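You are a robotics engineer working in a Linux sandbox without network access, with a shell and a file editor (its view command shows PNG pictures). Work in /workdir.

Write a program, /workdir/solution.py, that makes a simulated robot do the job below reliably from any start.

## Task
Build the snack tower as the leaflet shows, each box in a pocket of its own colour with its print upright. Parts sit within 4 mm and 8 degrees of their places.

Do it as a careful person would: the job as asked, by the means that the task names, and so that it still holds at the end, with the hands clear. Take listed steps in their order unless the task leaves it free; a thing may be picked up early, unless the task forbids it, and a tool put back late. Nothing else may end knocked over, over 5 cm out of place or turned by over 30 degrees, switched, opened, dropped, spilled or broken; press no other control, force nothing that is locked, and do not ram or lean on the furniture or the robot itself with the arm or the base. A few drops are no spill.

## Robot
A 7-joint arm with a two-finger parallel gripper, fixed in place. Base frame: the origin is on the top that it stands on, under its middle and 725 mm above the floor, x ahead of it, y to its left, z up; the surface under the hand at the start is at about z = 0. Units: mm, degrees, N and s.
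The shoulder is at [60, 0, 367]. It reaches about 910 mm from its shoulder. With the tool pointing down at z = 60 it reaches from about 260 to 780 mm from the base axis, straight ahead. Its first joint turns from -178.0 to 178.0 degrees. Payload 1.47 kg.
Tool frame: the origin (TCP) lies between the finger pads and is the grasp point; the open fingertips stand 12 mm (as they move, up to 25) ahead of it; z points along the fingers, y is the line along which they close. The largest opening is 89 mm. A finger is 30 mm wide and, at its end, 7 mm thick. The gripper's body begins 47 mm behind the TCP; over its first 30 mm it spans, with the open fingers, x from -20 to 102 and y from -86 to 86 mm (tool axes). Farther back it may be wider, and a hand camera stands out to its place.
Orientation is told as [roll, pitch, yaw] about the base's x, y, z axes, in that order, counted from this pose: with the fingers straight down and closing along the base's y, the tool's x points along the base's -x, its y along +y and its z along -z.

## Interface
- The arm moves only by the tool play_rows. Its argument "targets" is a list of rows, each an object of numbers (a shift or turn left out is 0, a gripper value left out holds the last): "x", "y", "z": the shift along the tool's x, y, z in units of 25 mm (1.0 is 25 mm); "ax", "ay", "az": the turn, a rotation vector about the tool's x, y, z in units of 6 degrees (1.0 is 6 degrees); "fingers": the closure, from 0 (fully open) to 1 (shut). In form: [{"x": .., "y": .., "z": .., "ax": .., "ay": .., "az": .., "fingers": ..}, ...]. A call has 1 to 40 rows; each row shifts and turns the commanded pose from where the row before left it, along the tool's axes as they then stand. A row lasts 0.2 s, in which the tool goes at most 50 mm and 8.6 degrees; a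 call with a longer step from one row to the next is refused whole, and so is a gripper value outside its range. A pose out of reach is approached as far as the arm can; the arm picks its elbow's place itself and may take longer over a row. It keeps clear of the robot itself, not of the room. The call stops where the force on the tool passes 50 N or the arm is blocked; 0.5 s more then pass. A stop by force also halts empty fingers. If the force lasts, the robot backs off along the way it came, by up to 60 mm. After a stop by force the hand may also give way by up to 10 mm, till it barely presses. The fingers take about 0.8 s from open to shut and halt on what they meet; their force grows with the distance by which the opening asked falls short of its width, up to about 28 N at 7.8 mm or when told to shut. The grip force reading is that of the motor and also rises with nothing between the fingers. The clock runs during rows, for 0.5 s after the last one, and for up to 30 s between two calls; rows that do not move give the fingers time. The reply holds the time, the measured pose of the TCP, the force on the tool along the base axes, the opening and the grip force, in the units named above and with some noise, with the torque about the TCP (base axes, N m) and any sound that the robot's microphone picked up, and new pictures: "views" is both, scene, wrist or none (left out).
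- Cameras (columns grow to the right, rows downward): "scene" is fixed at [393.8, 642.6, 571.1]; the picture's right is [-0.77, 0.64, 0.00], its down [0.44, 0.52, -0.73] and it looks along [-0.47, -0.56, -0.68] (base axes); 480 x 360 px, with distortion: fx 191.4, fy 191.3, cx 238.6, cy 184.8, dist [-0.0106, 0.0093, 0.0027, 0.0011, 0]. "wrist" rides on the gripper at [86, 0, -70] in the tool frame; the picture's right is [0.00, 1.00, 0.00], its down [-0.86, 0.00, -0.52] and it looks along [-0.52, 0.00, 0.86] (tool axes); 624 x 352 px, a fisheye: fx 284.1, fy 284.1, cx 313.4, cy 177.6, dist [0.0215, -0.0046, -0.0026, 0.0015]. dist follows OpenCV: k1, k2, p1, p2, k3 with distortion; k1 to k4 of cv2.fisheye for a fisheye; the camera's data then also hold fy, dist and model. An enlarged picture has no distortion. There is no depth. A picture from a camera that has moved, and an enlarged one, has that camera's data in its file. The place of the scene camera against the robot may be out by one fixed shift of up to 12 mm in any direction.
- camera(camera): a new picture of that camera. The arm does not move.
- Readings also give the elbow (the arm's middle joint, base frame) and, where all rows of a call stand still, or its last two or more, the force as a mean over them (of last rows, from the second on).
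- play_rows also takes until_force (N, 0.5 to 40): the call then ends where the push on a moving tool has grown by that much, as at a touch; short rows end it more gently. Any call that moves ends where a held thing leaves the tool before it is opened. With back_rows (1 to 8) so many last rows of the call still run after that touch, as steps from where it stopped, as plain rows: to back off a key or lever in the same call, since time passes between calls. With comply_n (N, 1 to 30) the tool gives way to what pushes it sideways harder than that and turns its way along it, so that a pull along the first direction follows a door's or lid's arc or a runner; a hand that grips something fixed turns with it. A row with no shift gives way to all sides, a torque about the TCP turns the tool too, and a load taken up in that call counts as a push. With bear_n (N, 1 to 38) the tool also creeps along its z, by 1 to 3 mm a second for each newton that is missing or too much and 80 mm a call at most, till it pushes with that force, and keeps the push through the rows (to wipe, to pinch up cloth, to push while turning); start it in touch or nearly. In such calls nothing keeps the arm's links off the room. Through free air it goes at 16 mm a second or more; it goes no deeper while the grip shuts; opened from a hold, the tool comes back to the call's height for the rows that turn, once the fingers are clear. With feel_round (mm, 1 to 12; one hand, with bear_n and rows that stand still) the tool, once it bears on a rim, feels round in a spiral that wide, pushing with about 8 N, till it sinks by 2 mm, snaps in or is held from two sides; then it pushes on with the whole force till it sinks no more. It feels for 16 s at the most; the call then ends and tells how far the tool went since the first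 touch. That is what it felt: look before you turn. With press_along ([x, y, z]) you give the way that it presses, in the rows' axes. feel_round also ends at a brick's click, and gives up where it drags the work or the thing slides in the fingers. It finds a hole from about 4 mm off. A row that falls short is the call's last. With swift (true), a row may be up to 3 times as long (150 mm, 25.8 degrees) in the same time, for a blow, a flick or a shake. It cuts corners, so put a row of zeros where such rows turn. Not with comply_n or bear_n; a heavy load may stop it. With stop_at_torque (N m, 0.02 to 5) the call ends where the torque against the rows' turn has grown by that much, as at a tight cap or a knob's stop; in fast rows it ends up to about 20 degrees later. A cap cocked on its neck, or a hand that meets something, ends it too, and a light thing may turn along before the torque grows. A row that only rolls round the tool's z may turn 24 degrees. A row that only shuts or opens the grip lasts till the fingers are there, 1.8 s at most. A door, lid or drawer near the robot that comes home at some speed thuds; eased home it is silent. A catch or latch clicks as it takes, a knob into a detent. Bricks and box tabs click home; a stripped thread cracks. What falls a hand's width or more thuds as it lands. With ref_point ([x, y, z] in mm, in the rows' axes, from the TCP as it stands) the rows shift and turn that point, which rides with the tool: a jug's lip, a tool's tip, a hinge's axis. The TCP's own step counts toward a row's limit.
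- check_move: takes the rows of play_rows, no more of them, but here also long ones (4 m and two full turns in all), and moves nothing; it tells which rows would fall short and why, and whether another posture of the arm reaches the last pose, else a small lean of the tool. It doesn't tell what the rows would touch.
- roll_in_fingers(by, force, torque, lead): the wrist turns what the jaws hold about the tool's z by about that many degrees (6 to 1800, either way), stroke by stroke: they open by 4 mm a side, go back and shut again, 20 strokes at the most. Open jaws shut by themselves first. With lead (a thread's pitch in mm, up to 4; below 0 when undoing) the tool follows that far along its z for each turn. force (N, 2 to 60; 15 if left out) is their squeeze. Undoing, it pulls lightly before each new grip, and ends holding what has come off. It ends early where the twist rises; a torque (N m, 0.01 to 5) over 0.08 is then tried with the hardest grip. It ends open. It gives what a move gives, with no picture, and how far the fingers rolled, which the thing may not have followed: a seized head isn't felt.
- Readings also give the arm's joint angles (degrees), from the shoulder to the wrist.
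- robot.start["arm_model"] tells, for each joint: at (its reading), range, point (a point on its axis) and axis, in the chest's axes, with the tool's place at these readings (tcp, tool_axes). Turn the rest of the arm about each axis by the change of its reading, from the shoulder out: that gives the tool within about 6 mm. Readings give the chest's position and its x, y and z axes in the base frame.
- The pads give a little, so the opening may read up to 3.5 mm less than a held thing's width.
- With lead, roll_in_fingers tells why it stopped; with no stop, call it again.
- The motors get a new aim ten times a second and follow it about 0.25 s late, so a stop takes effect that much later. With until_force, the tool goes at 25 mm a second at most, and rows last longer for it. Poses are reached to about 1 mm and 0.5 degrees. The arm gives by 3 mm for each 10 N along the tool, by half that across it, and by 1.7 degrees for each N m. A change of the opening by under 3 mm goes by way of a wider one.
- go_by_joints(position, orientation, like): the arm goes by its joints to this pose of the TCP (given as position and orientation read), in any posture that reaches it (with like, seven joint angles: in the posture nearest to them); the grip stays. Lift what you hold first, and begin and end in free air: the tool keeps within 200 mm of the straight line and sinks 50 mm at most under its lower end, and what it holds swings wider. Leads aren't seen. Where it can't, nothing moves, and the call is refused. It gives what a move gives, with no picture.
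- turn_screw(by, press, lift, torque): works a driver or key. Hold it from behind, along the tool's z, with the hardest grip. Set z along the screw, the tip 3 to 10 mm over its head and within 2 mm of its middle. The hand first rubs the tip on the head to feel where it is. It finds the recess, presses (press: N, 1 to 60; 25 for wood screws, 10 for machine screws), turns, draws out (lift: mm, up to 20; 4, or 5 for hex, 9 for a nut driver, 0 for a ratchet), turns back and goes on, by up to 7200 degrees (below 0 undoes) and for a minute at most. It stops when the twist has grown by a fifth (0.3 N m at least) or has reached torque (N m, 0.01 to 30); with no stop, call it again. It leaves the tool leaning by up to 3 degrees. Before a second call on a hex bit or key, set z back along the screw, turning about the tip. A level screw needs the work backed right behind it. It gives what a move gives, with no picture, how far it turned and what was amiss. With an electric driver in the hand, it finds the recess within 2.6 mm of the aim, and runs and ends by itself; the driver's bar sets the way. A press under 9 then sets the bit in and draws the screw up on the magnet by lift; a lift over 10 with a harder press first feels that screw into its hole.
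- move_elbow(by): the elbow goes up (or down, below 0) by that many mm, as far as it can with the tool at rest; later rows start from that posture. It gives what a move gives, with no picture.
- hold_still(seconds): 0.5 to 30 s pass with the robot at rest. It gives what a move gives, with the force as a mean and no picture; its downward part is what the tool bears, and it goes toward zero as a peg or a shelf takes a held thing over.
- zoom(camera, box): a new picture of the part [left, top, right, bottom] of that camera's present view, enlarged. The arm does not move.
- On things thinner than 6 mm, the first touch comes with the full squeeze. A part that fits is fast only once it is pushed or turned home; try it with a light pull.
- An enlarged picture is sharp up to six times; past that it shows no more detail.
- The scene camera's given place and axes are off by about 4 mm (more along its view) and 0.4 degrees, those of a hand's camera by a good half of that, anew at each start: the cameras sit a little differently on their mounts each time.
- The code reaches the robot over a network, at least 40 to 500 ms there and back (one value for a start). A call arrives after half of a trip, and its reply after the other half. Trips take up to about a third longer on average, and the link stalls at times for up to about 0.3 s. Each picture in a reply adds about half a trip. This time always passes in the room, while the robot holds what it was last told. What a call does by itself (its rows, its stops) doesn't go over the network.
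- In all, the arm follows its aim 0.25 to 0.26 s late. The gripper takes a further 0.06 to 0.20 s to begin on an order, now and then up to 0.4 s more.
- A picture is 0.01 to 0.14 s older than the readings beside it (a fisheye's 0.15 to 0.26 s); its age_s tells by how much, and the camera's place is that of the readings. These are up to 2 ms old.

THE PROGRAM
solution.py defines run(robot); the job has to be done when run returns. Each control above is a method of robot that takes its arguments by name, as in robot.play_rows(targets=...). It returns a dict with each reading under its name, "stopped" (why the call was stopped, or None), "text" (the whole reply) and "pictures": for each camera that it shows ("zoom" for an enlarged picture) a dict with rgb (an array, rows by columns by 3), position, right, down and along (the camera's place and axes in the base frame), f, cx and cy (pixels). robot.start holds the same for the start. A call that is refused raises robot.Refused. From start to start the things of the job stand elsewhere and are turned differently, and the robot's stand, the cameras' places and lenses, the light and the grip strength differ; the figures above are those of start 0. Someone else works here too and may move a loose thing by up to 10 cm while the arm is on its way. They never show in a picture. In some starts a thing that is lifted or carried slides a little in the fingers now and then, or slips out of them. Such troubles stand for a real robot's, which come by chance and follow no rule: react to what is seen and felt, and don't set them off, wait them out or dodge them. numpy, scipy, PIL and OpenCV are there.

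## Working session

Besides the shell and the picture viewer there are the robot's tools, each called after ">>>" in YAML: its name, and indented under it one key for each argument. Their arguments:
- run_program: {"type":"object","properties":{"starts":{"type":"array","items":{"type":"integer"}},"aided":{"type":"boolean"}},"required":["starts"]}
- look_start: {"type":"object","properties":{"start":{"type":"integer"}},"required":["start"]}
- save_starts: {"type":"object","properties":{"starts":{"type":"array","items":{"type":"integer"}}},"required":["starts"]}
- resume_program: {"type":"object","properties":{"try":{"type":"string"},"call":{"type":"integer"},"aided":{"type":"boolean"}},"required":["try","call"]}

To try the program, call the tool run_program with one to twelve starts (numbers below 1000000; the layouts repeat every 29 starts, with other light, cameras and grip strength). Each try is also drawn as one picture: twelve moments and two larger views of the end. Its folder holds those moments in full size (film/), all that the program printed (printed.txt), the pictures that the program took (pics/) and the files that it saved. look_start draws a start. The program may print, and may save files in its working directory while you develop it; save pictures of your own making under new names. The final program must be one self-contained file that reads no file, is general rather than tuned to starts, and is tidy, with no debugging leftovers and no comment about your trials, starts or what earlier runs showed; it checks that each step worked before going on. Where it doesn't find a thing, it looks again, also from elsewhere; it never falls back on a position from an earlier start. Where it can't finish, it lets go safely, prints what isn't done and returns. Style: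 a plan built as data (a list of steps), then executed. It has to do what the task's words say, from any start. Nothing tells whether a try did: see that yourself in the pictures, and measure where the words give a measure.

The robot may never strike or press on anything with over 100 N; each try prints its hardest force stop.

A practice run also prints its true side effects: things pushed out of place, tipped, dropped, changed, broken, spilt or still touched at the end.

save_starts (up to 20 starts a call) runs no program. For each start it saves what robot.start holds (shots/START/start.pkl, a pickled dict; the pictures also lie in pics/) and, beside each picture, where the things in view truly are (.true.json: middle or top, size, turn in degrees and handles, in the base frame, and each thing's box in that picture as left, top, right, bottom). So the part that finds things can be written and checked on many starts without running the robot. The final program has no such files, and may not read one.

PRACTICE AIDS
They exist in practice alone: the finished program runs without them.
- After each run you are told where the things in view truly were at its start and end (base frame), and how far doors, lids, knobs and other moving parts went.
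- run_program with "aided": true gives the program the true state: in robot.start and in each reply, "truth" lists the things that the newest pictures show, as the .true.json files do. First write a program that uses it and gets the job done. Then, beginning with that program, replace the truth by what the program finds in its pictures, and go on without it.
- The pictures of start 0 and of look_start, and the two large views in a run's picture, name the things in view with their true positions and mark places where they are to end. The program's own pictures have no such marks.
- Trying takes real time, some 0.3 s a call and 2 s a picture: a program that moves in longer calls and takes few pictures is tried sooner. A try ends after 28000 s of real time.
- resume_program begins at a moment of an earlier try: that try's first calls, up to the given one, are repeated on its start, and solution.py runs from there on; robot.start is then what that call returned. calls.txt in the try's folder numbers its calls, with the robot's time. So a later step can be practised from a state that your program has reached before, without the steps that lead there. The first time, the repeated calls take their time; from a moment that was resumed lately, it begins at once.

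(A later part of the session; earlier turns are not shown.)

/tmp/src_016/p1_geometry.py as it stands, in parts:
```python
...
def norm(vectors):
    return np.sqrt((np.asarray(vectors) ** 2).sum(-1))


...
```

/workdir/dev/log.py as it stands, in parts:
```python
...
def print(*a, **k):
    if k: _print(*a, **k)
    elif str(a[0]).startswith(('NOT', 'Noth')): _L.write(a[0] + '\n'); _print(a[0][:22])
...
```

```bash
cd /workdir; cat > dev/l.sh <<'E'
#!/bin/bash
# l.sh run from to [width]
grep -av "JOINTS\|REFUSED\|  print" /workdir/runs/$1/log.txt | awk -v a=$2 -v b=$3 '{if (match($0,/ v[0-9]+\]/)) {n=substr($0,RSTART+2,RLENGTH-3)+0; if (n>=a && n<=b) print}}' | sed 's/; the commanded.*//; s/\.0\b//g; s/^\[[0-9]*s /[/' | cut -c1-${4:-150}
E
chmod +x dev/l.sh; dev/l.sh 016_start36 96 128; cat dev/v.py
```

```text
[v96]   track tower [476, 21, 19]t0 True [0.86, 389] moved [0.8, 0.2]  ERR[1.5, -0.2, 0.3] tilt0/0 yaw-0.1
[v96]   carrier [0.9, 334] d [0.1, 0.1]  ERR[0.5, -0.7, 0.3] tilt0/0 yaw-0.1
[v96]   track green [513, -16, 132]t0 True [0.97, 32] moved [0.4, 0.4]  ERR[0.8, -0.7, 0.4] tilt0.4/0 yaw0.9
[v97]   track green [614, -440, 28]t0 True [0.95, 73] moved [0.3, 0.4]  ERR[0, 0.3, -0] tilt0/0 yaw-0.3
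[v97] PLAN green [614, -440, 28]t0 cost 1.9 w18 lean 15/15 to [441, 58, 104] t0 0.4s
[v98]   track green [615, -439, 28]t0 True [1, 45] moved [1, 0.2]  ERR[0.9, 0.7, -0] tilt0/0 yaw-0.5
[v98]   STOP go_by_joints the held thing left the tool
[v98] TROUBLE the held thing left the tool
[v98] forget green [657, -415, 130]t11
[v101]   track tower [476, 21, 19]t0 False [0.53, 246] moved [0, 0]  ERR[1.5, -0.2, 0.3] tilt0/0 yaw-0.1
[v101] FIND_AGAIN tower [475, 21, 19]t0 [1.7, 90.4]  ERR[-0.2, -0.5, 0] tilt0/0 yaw0.3
[v101] discover green mint box green [660, -419, 12]t84L [0.88, 3947.66, 0.88] 1.0s
[v102]   track green [680, -15, 9]t90 True [0.96, 92] moved [0.2, 0.1]  ERR[0.5, 0.4, 0] tilt90/90 yaw-0.3
[v103]   track green [680, -15, 9]t90 True [1, 77] moved [0.1, 0.1]  ERR[0.5, 0.3, -0] tilt90/90 yaw-0
[v103] PLAN green [680, -15, 9]t90 cost 17.6 w36 lean 25/65 to [317, -365, 0] t0 8.9s
[v104]   track green [678, -14, 9]t90 True [0.97, 73] moved [1.8, 0.6]  ERR[-0.8, 1.2, 0] tilt90/90 yaw-0.6
[v105]   hold [0.97, 44] d [-2.6, -0.2, 0.6] [1.4, 0.5, -1.3] w 36.9  ERR[-0.9, 0.8, -0.4] tilt1.3/5 yaw-4.3
[v106]   hold [1, 44] d [-0, 0.2, 0.4] [1.6, -0.6, 0.8] w 36.9  ERR[-0.6, 0.6, -1.1] tilt1.4/6 yaw-2.6
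[v106]   lower short 0.2 off [0.2, 0.6] F [-0.1, 0.4, 0.7]
[v107]   track green [321, -367, 28]t0 True [1, 110] moved [0, 0]  ERR[1.5, -0.1, 0] tilt0/0 yaw-0.5
[v107] PLAN green [321, -367, 28]t0 cost 1.3 w18 lean 0/0 to [510, -16, 104] t0 0.3s
[v108]   track green [321, -367, 28]t0 True [1, 110] moved [0.3, 0.2]  ERR[1.7, -0.2, 0] tilt0/0 yaw-0.3
[v109]   hold [0.98, 58] d [0.4, -0.2, -0.1] [-0.8, 0.5, -1.1] w 17.9  ERR[0.4, 0.6, 0.1] tilt1.2/2 yaw0.9
[v109]   track tower [475, 21, 19]t0 False [0.5, 448] moved [0, 0]  ERR[-0.2, -0.5, 0] tilt0/0 yaw0.3
[v109] TROUBLE the tower isn't as it was
[v110]   hold [1, 75] d [-0, 0.8, -0.7] [-0.5, 0, 0.8] w 17.9  ERR[1.1, 0.1, 0.4] tilt0.6/1 yaw0.4
[v111]   hold [1, 74] d [-0.1, -0.1, 0] [-0, 0.1, -0.5] w 17.6  ERR[1.4, 0.3, 0.7] tilt0.1/1 yaw0.4
[v111]   lower short 0.7 off [0.8, -0.9] F [0.6, -0.9, 0.5]
[v114]   track tower [476, 21, 19]t0 True [0.84, 1465] moved [1.4, 0.3]  ERR[1, 0.3, 0] tilt0.1/0 yaw-0
[v114] forget green [440, 58, 132]t0
[v115]   track green [660, -418, 9]t90 True [1, 92] moved [0.1, 0.1]  ERR[0.8, -0.1, -4] tilt90/83 yaw0.3
[v116]   track green [661, -418, 9]t90 True [0.92, 73] moved [1.3, 1.1]  ERR[2.2, -0.2, -4] tilt90/83 yaw-1.2
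[v116] PLAN green [661, -418, 9]t90 cost 15.8 w36 lean 39/51 to [440, 58, 104] t0 5.2s
[v117]   track green [658, -425, 9]t90 True [0.88, 41] moved [5.8, 7.8]  ERR[-1, -6.9, -4] tilt90/83 yaw-9
[v117] TROUBLE the green mint box has shifted
[v118]   track green [441, -342, 28]t0 True [1, 73] moved [0, 0.1]  ERR[1.5, -0, 0] tilt0/0 yaw-0.3
[v118] PLAN green [441, -342, 28]t0 cost 1.4 w36 lean 0/0 to [440, 58, 104] t0 0.4s
[v119]   track green [441, -342, 28]t0 True [1, 110] moved [0.5, 0]  ERR[1.9, -0.3, 0] tilt0/0 yaw-0.3
[v120]   hold [0.91, 31] d [-0.7, -0, 1.8] [-0.1, 0.1, -0.5] w 35.5  ERR[0.6, -0.3, 19.3] tilt0.3/4 yaw0.3
[v120]   track tower [476, 21, 19]t0 True [0.9, 386] moved [0.3, 0.3]  ERR[0.9, 0.1, 0.1] tilt0.2/0 yaw0.3
[v120]   carrier [0.88, 194] d [0.2, 0.1]  ERR[0.8, -0.4, 0.1] tilt0.1/0 yaw0.1
[v121]   hold [0.61, 58] d [-0.3, -0.4, -5.5] [-0.7, -4.9, 1.7] w 35.5  ERR[0, -0.7, 24.9] tilt5.2/4 yaw-1.4
[v121]   track tower [476, 22, 19]t0 True [0.85, 384] moved [0.5, 0.1]  ERR[0.7, 0.6, 0.1] tilt0.2/0 yaw0.2
[v121]   carrier [0.91, 190] d [0.3, 0.3]  ERR[0.4, 0.3, 0.1] tilt0.2/0 yaw-0.1
[v122]   hold [0.66, 56] d [3.3, -0.2, 13] [4.8, 26, 1.9] w 35.7  ERR[-1.8, 1.1, 12.1] tilt26.1/8 yaw-2
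[v122]   track tower [476, 21, 19]t0 True [0.62, 384] moved [0.3, 0.2]  ERR[0.8, 0.3, 0.2] tilt0.2/0 yaw0.1
[v122]   carrier [0.79, 197] d [5.8, 0.9]  ERR[0.1, -0, 0.2] tilt0.2/3 yaw-0
[v122]   lower short 13.3 off [0.4, -0.3] F [0.4, 0.9, -0.1]
[v122]   lower short 11.9 off [0.9, 1.1] F [0, 0.3, -1.3]
[v122]   lower short 11.9 off [0.5, 2] F [-1.4, -0.7, -1]
[v122]   lower short 11.9 off [-2, 0] F [0.4, 0.6, -1.2]
[v122]   lower short 12.3 off [-0.7, 1] F [1, 1, -1]
[v122]   lower short 13.6 off [0.9, 2.4] F [-0.1, -1, -1]
[v123]   hold [0.43, 72] d [-2.8, 1, -3.3] [0.2, 3.6, 2.6] w 35.7  ERR[-4.9, 3.5, 13.1] tilt3.8/18 yaw-6.3
[v123]   track tower [476, 21, 19]t0 True [0.59, 373] moved [0.6, 0.1]  ERR[1, -0.3, 0.2] tilt0.2/0 yaw0
[v123] TROUBLE the tower isn't as it was
[v123] forget green [478, -287, 66]t16
[v126]   track tower [476, 21, 19]t0 False [0.47, 1108] moved [0, 0]  ERR[1, -0.3, 0.2] tilt0.2/0 yaw0
[v126] FIND_AGAIN tower [476, 21, 19]t0 [0, 0]  ERR[1, -0.3, 0.2] tilt0.2/0 yaw0
[v126] discover green mint box green [466, -357, 28]t0 [0.42, 2380.13, 0.84] 1.3s
[v127]   track green [466, -350, 28]t0 True [0.79, 73] moved [4.9, 12.1]  ERR[0.2, 6.6, -8] tilt0/0 yaw0
[v127] PLAN green [466, -350, 28]t0 cost 1.4 w36 lean 0/0 to [440, 58, 104] t0 0.4s
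[v128]   track green [466, -350, 28]t0 False [0.45, 110] moved [0, 0]  ERR[0.2, 6.6, -8] tilt0/0 yaw0
[v128] forget green [466, -350, 28]t0
[v128] TROUBLE the green mint box isn't where it was
# usage: v.py run n n n ... -> /tmp/m.png
import sys,cv2,numpy as np,glob
run=sys.argv[1]; ns=[]
for a in sys.argv[2:]:
    if '/' in a or 'start' in a: run=a
    elif '-' in a: x,y=map(int,a.split('-')); ns+=[(run,n) for n in range(x,y+1)]
    else: ns.append((run,int(a)))
ims=[cv2.imread(glob.glob(f'/workdir/runs/*{r}')[-1]+f'/v{n:03d}.jpg') for r,n in ns]
cols=min(len(ims),3 if len(ims)<=6 else 4); s=520 if cols<=3 else 400
ims=[cv2.resize(i,(s,s),interpolation=cv2.INTER_AREA) for i in ims]
M=np.zeros((-(-len(ims)//cols)*s,cols*s,3),np.uint8)
for k,i in enumerate(ims): M[k//cols*s:k//cols*s+s,k%cols*s:k%cols*s+s]=i
cv2.imwrite('/tmp/m.png',M)
```

```bash
cd /workdir; python3 dev/v.py 016_start36 99-102 105 109 110-112
```

```text
(no output)
```

View /tmp/m.png

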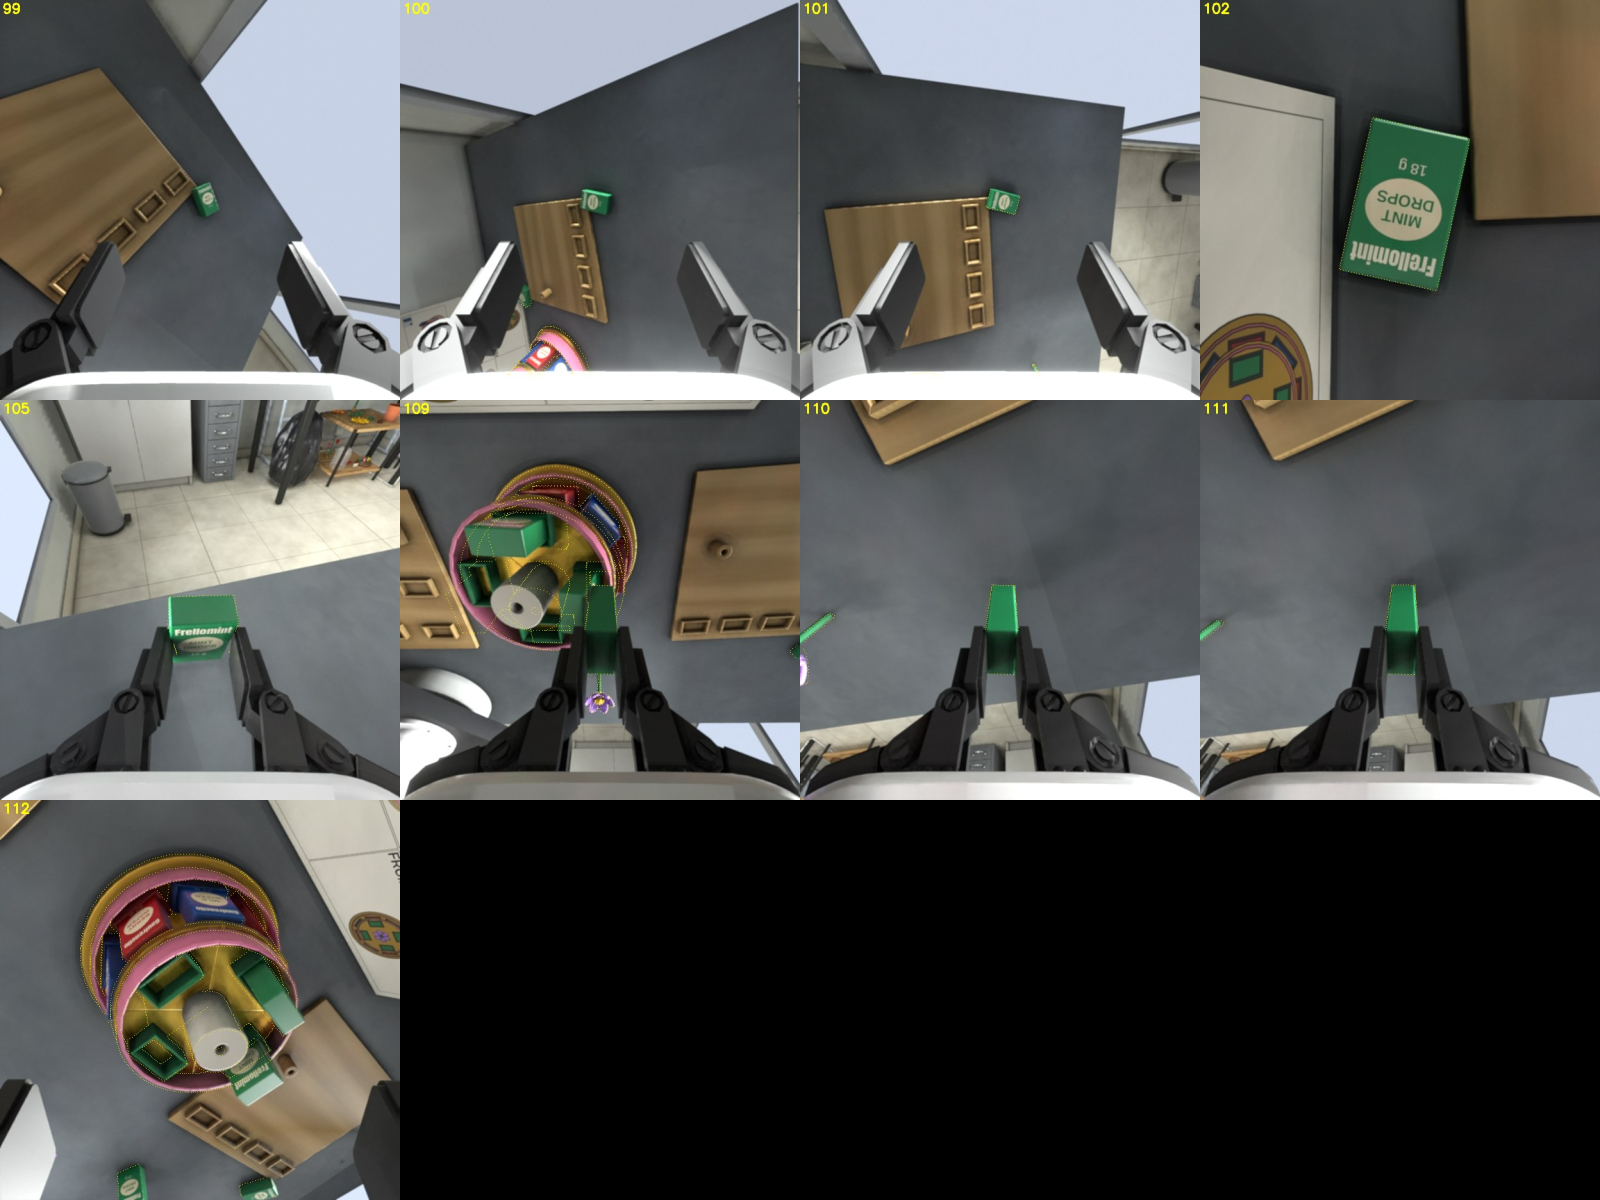

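```bash
cd /workdir; python3 dev/v.py 016_start36 119-123 125
```

```text
(no output)
```

View /tmp/m.png

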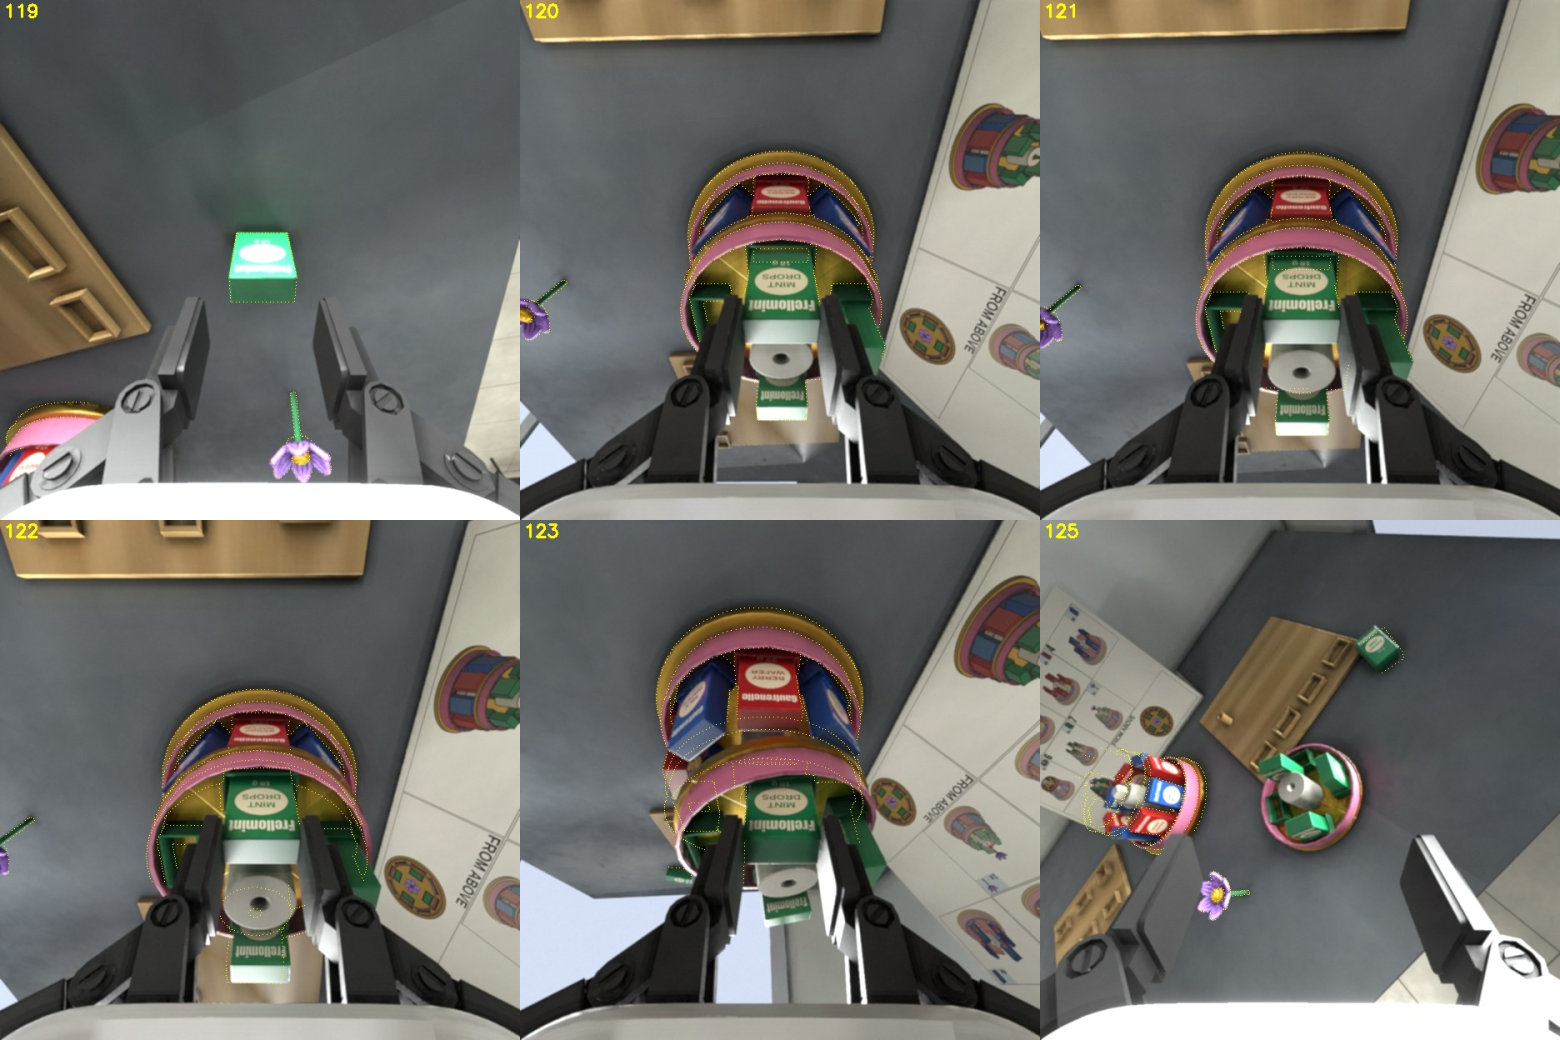

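```bash
cd /workdir; cat > dev/holds.py <<'E'
import re,glob,sys,numpy as np
R=[]
for f in sorted(sum((glob.glob(f'/workdir/runs/{b}_start*/log.txt') for b in sys.argv[1:]),[])):
    kind=None
    for l in open(f,errors='ignore'):
        m=re.search(r'PLAN (...).* w(\d+) lean (\d+)/(\d+)',l)
        if m: kind=(m[1],int(m[2]),int(m[4]))
        m=re.search(r'v(\d+)\]   hold \[(.*?), (.*?)\] d \[(.*?)\] \[(.*?)\] w (\S+)  ERR\[(.*?)\] tilt(.*?)/(\S+) yaw(\S+)',l)
        if m: R.append((f.split('/')[-2],int(m[1]),kind,float(m[2]),float(m[3]),np.array(eval(m[4])),np.array(eval(m[5])),np.array(eval(m[7])),float(m[8]),float(m[9]),float(m[10])))
print(len(R))
for k in ('cen','red','blu','upp','gre','flo'):
  for narrow in (1,0):
    r=[x for x in R if x[2][0]==k and (x[2][1]==18)==narrow and np.linalg.norm(x[7])<3]
    if r: print(k,narrow,len(r),'share',np.percentile([x[3] for x in r],[0,1,5,25,50]).round(2),'count',np.percentile([x[4] for x in r],[0,5,50]))
print('big moves'); 
for x in R:
    if np.linalg.norm(x[7])>=3 or np.linalg.norm(x[5])>5: print(x[0][1:3]+x[0][9:],x[1],*x[2],x[3],int(x[4]),'d',x[5].round().astype(int),x[6].round().astype(int),'ERR',x[7].round().astype(int),x[8],x[9])
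E
python3 dev/holds.py 012 014 015 016
```

```text
1579
cen 0 102 share [0.18 0.23 0.35 0.5  0.78] count [55.   64.05 90.  ]
red 1 321 share [0.81 0.85 0.88 0.95 0.98] count [20. 30. 50.]
red 0 119 share [0.   0.42 0.95 1.   1.  ] count [ 0. 20. 56.]
blu 1 407 share [0.87 0.9  0.94 0.98 1.  ] count [11. 26. 48.]
blu 0 50 share [0.29 0.53 0.88 1.   1.  ] count [16.  24.6 63.5]
upp 0 91 share [0.46 0.84 0.9  0.92 0.94] count [207.  221.5 266. ]
gre 1 270 share [0.76 0.83 0.9  0.98 1.  ] count [13. 25. 50.]
gre 0 104 share [0.82 0.83 0.87 0.97 0.98] count [17.  20.3 48. ]
flo 0 79 share [0.27 0.29 0.73 0.82 0.85] count [105. 111. 130.]
big moves
1216 40 red 40 45 1.0 14 d [0 0 0] [0 0 0] ERR [-3 -2  0] 0.2 1.0
1216 41 red 40 45 0.96 19 d [-1  0  0] [0 0 0] ERR [-4 -2  0] 1.8 3.0
1216 42 red 40 45 0.95 15 d [0 0 0] [0 0 0] ERR [-4 -2  0] 0.1 1.0
1216 43 red 40 45 1.0 13 d [0 0 0] [0 0 0] ERR [-3 -1  0] 1.3 1.0
1217 43 blu 18 0 0.83 64 d [ 0  0 -3] [0 0 0] ERR [ 0  0 10] 0.6 1.0
1217 44 blu 18 0 1.0 35 d [ 1  0 12] [0 0 0] ERR [-1  0 -1] 0.3 0.0
1219 86 blu 18 30 0.93 14 d [0 0 0] [ 0  0 -1] ERR [0 0 4] 0.8 1.0
122 54 blu 18 0 0.93 51 d [ 0  0 -2] [0 0 0] ERR [1 1 3] 0.2 0.0
122 89 flo 52 15 0.86 130 d [ 0  1 -1] [0 0 0] ERR [ 3 -2  0] 0.3 0.0
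124 44 blu 18 0 1.0 42 d [1 0 5] [0 1 0] ERR [ 0 -2 -1] 1.0 1.0
126 45 red 18 45 1.0 36 d [0 0 1] [0 1 0] ERR [-2 -2  0] 1.4 1.0
127 90 gre 36 75 1.0 44 d [-1  0  1] [0 0 0] ERR [1 2 2] 0.4 1.0
127 91 gre 36 75 1.0 44 d [0 0 0] [0 0 0] ERR [2 3 2] 0.8 1.0
127 92 gre 36 75 1.0 42 d [-1  0  0] [0 0 0] ERR [2 2 1] 0.3 1.0
127 93 gre 36 75 1.0 44 d [0 0 0] [ 0  0 -1] ERR [2 2 2] 0.9 1.0
127 94 gre 36 75 1.0 40 d [1 0 0] [0 0 0] ERR [2 3 2] 0.7 2.0
128 100 flo 52 15 0.83 113 d [ 0 -1 -1] [0 0 0] ERR [ 1 -3  0] 0.3 1.0
1411 73 red 40 45 1.0 53 d [4 0 4] [ 0 -1  0] ERR [ 2 -1 -1] 1.2 0.0
1421 33 cen 42 0 0.48 85 d [ 1  0 -1] [-1  0  1] ERR [0 2 3] 1.5 1.0
1421 42 red 18 0 0.79 59 d [ 1  0 -1] [0 1 0] ERR [-1  2  7] 1.3 1.0
1421 43 red 18 0 0.92 49 d [-1  0  2] [ 0 -1  0] ERR [0 2 4] 1.2 2.0
1421 44 red 18 0 0.88 49 d [0 0 0] [0 0 0] ERR [-1  1  4] 0.5 1.0
1421 45 red 18 0 0.94 46 d [0 0 0] [0 0 0] ERR [-1  0  3] 0.8 1.0
1426 44 red 40 45 0.92 27 d [-2  0  2] [0 1 0] ERR [-1 -2  3] 1.3 1.0
1427 19 cen 42 15 0.78 73 d [ 0  0 -2] [ 1 -1  0] ERR [ 0 -3  2] 0.9 0.0
145 18 cen 42 0 0.51 81 d [-5  2  9] [ 1 -7  3] ERR [-5  0 31] 7.0 0.0
149 22 cen 42 75 0.99 64 d [-6  0 -9] [ 0 17  0] ERR [ 0  0 -1] 17.0 16.0
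1543 70 gre 18 55 0.98 54 d [0 0 1] [0 0 1] ERR [ 2  3 -1] 1.5 2.0
1550 24 cen 42 45 0.85 92 d [4 0 0] [2 0 2] ERR [-1 -3 -2] 0.3 0.0
1550 25 cen 42 45 0.88 90 d [0 0 0] [1 0 1] ERR [ 0 -3 -1] 0.2 0.0
1636 120 gre 36 0 0.91 31 d [-1  0  2] [0 0 0] ERR [ 1  0 19] 0.3 4.0
1636 121 gre 36 0 0.61 58 d [ 0  0 -6] [-1 -5  2] ERR [ 0 -1 25] 5.2 4.0
1636 122 gre 36 0 0.66 56 d [ 3  0 13] [ 5 26  2] ERR [-2  1 12] 26.1 8.0
1636 123 gre 36 0 0.43 72 d [-3  1 -3] [0 4 3] ERR [-5  4 13] 3.8 18.0
1640 30 red 18 75 0.82 32 d [ 0  0 -1] [ 0 -3  0] ERR [-4  0  0] 3.6 4.0
1640 36 red 40 36 0.32 75 d [4 5 5] [-6  2  9] ERR [0 1 0] 9.8 10.0
1640 40 red 40 36 0.99 38 d [0 0 0] [ 0 -1  0] ERR [-3  0 -1] 1.5 1.0
1640 42 red 40 36 1.0 56 d [-1  0  1] [-1  1 -1] ERR [-2 -3 -2] 0.8 0.0
1640 71 blu 18 0 0.93 64 d [0 0 0] [-1  0  0] ERR [-1  0  5] 0.2 1.0
1640 72 blu 18 0 0.97 40 d [0 0 5] [0 0 0] ERR [ 0 -1 -1] 0.3 0.0
1640 107 upp 40 15 0.94 298 d [-1  0  5] [ 0 -2  0] ERR [0 0 0] 1.6 1.0
1646 40 red 18 15 0.99 50 d [2 0 7] [0 0 0] ERR [ 0 -1  1] 0.4 0.0
1648 64 red 40 30 0.97 58 d [-1 -1  2] [2 2 1] ERR [3 0 0] 2.1 5.0
1648 67 red 40 30 1.0 42 d [0 0 0] [0 0 0] ERR [-1  0 -3] 1.0 0.0
```

```bash
cd /workdir; dev/l.sh 016_start33 82 101 | grep -v "track green.*True"; python3 dev/v.py 016_start33 84 88 91 95 99 101
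```

```text
[v82] TROUBLE-INJECT green mint box 1 [388, -328, 144]
[v82] TROUBLE injected
[v82] forget green [387, -328, 202]t1
[v85]   track tower [337, -322, 19]t0 False [0.5, 1639] moved [0, 0]  ERR[1.4, -0.4, 0.4] tilt0.2/0 yaw0.7
[v85] FIND_AGAIN tower [337, -322, 19]t0 [0, 0]  ERR[1.4, -0.4, 0.4] tilt0.2/0 yaw0.7
[v85] discover green mint box FAIL green [583, -114, 28]t0 [0, 0, 0] 1.3s
[v85] discover green mint box FAIL green [381, -298, 85]t80L [0.33, 87.97, 0.46] 2.9s
[v86] PLAN green [70, -462, 28]t0 cost 1.3 w36 lean 0/0 to [388, -327, 104] t0 0.5s
[v88]   hold [0.98, 41] d [-0.5, 0.1, -0.2] [-0, -0, -0.1] w 35.7  ERR[-0.4, 0.2, 0.4] tilt0.8/1 yaw-0.6
[v88]   track tower [337, -322, 19]t0 False [0.18, 241] moved [0, 0]  ERR[-2.6, -6.4, 0.4] tilt0.2/0 yaw-3.3
[v88] TROUBLE the tower isn't as it was
[v89]   hold [0.95, 60] d [-0.4, -0.1, 0] [0.2, 0.9, -0.2] w 35.7  ERR[0, -0, 0] tilt0.8/0 yaw0.1
[v90]   hold [0.98, 60] d [-0.3, 0.2, 0.7] [0, 0.5, -0.1] w 35.7  ERR[0.3, -0.9, -1.2] tilt0.6/1 yaw0.1
[v90]   lower short -0.1 off [-1.1, 0.7] F [0.5, -0.1, 0.4]
[v93]   track tower [342, -316, 19]t0 True [0.83, 1400] moved [7.8, 4.3]  ERR[0.6, 0.1, 0.3] tilt0.1/0 yaw0.1
[v93] discover green mint box green [329, -30, 17]t90 [0.8, 845.5, 0.94] 1.7s
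[v94] PLAN green [151, -452, 28]t0 cost 1.3 w18 lean 0/0 to [340, -367, 104] t0 0.6s
[v96]   hold [0.99, 60] d [0.2, -0, 0.2] [0.5, 0.4, 0.2] w 17.5  ERR[0.5, -0.8, 0.1] tilt0.9/0 yaw0
[v96]   track tower [341, -316, 19]t0 True [0.85, 459] moved [0.5, 2]  ERR[0.2, -0.3, 0.3] tilt0.1/0 yaw2.1
[v96]   carrier [0.88, 365] d [0, 0.1]  ERR[0, 0.1, 0.3] tilt0.1/0 yaw0.1
[v97]   hold [1, 49] d [-0.3, 0.1, -1.1] [-0.3, 0.1, 0.1] w 17.5  ERR[-0, -0.2, 0.2] tilt0/0 yaw-0.9
[v97]   track tower [341, -316, 19]t0 True [0.87, 442] moved [0.3, 0]  ERR[0.2, 0.1, 0.3] tilt0.1/0 yaw2
[v97]   carrier [0.9, 344] d [0, 0.1]  ERR[0.1, 0.4, 0.3] tilt0.1/0 yaw0.1
[v97]   lower short -0.4 off [0.5, 0.2] F [-0.1, -0.9, 1.1]
[v98]   track tower [342, -316, 19]t0 True [0.85, 479] moved [0.5, 0.1]  ERR[0.7, 0.1, 0.3] tilt0.1/0 yaw1.9
[v98]   carrier [0.91, 368] d [0.1, 0.1]  ERR[0.6, 0.3, 0.3] tilt0.1/0 yaw0
[v99] PLAN green [195, -399, 28]t0 cost 1.3 w18 lean 0/0 to [393, -316, 104] t0 0.5s
[v101]   hold [0.76, 57] d [-0.4, -0.2, -0.5] [-0.6, -0.4, -0.4] w 17.8  ERR[-0.2, 0.4, 0.8] tilt0.6/1 yaw0.4
[v101]   track tower [342, -316, 19]t0 False [0.25, 444] moved [0, 0]  ERR[-2.3, -10.9, 0.3] tilt0.1/0 yaw-4.1
[v101] TROUBLE the tower isn't as it was
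```

View /tmp/m.png

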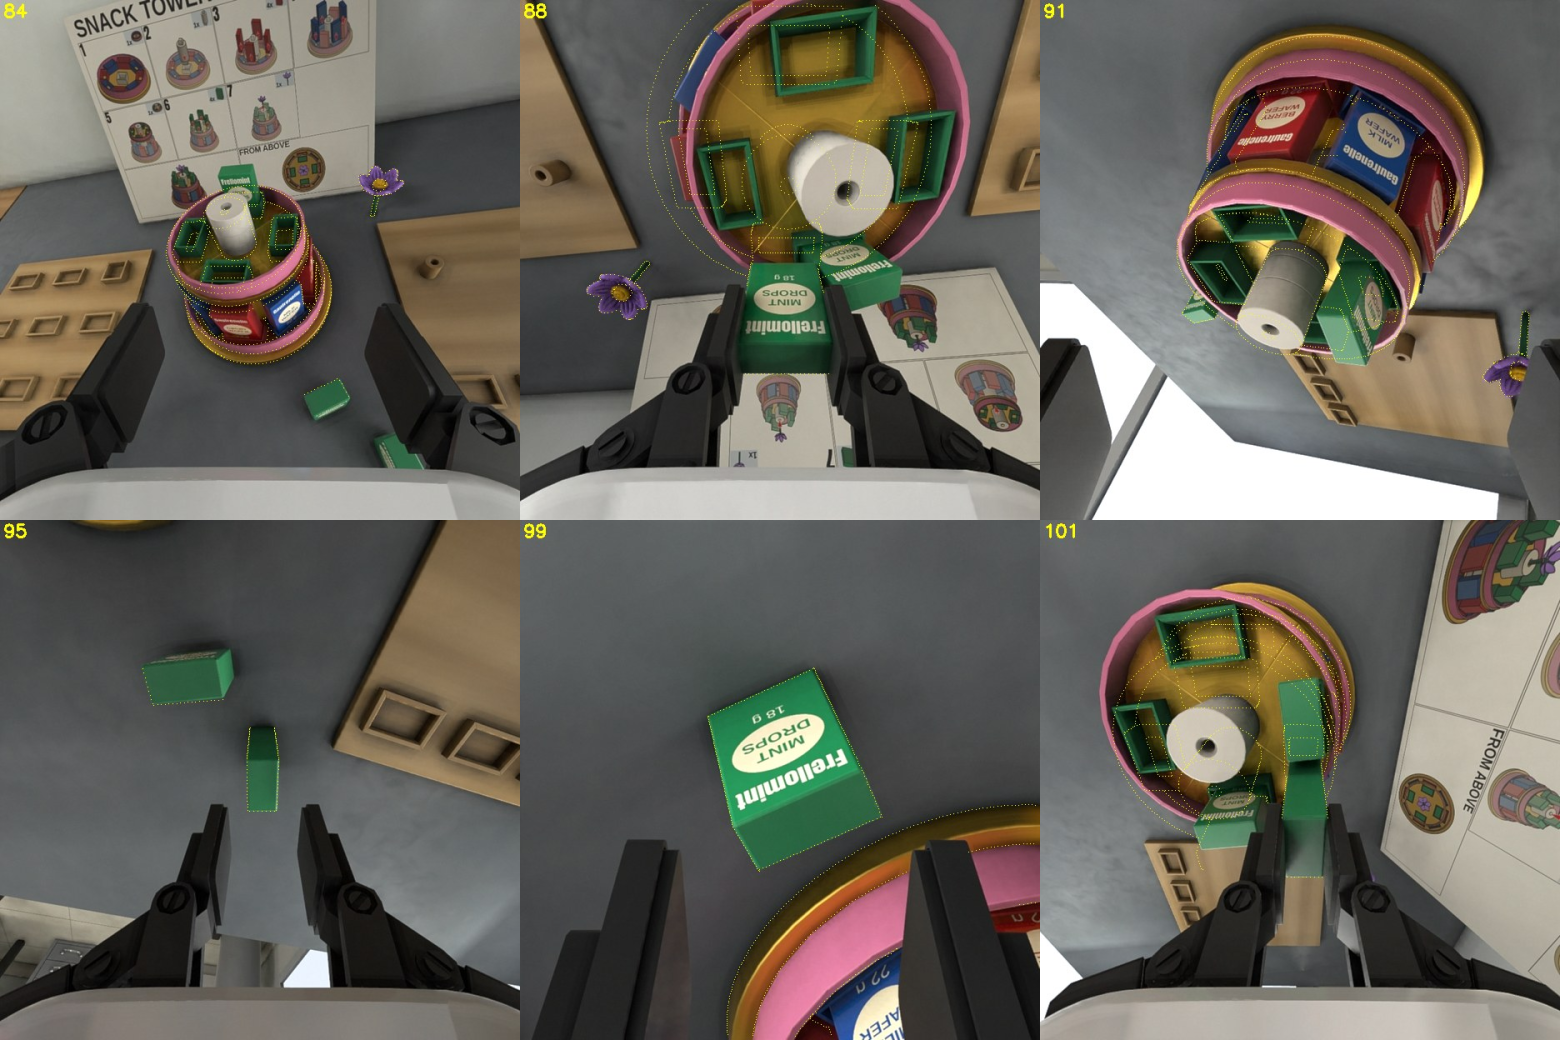

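```bash
cd /workdir; ls; wc -l src/*; cat build.sh; ls dev
```

```text
__pycache__
build.sh
dev
pics
runs
shots
solution.py
src
start0
summ.py
summ.txt
   285 src/p1_geometry.py
   119 src/p2_things.py
   337 src/p3_arm.py
   198 src/p4_vision.py
   239 src/p5_find.py
   214 src/p6_world.py
    75 src/p7_eyes.py
   237 src/p8_plan.py
   503 src/p9_build.py
  2207 total
#!/bin/bash
cd /workdir; cat src/p*.py "$@" > solution.py; python3 -m py_compile solution.py
all.py
collect.py
collect2.py
colstat.py
det.py
dims.py
ed.py
exp1.py
fa.py
handdraw.py
handpics.py
holds.py
inject.py
ins.py
kin0.py
l.sh
lib.py
log.py
mont.py
motion0.py
pd.py
post.py
post2.py
ps.py
pv.py
regress.py
s.sh
smoke.py
t1.py
tab.py
v.py
why.py
```

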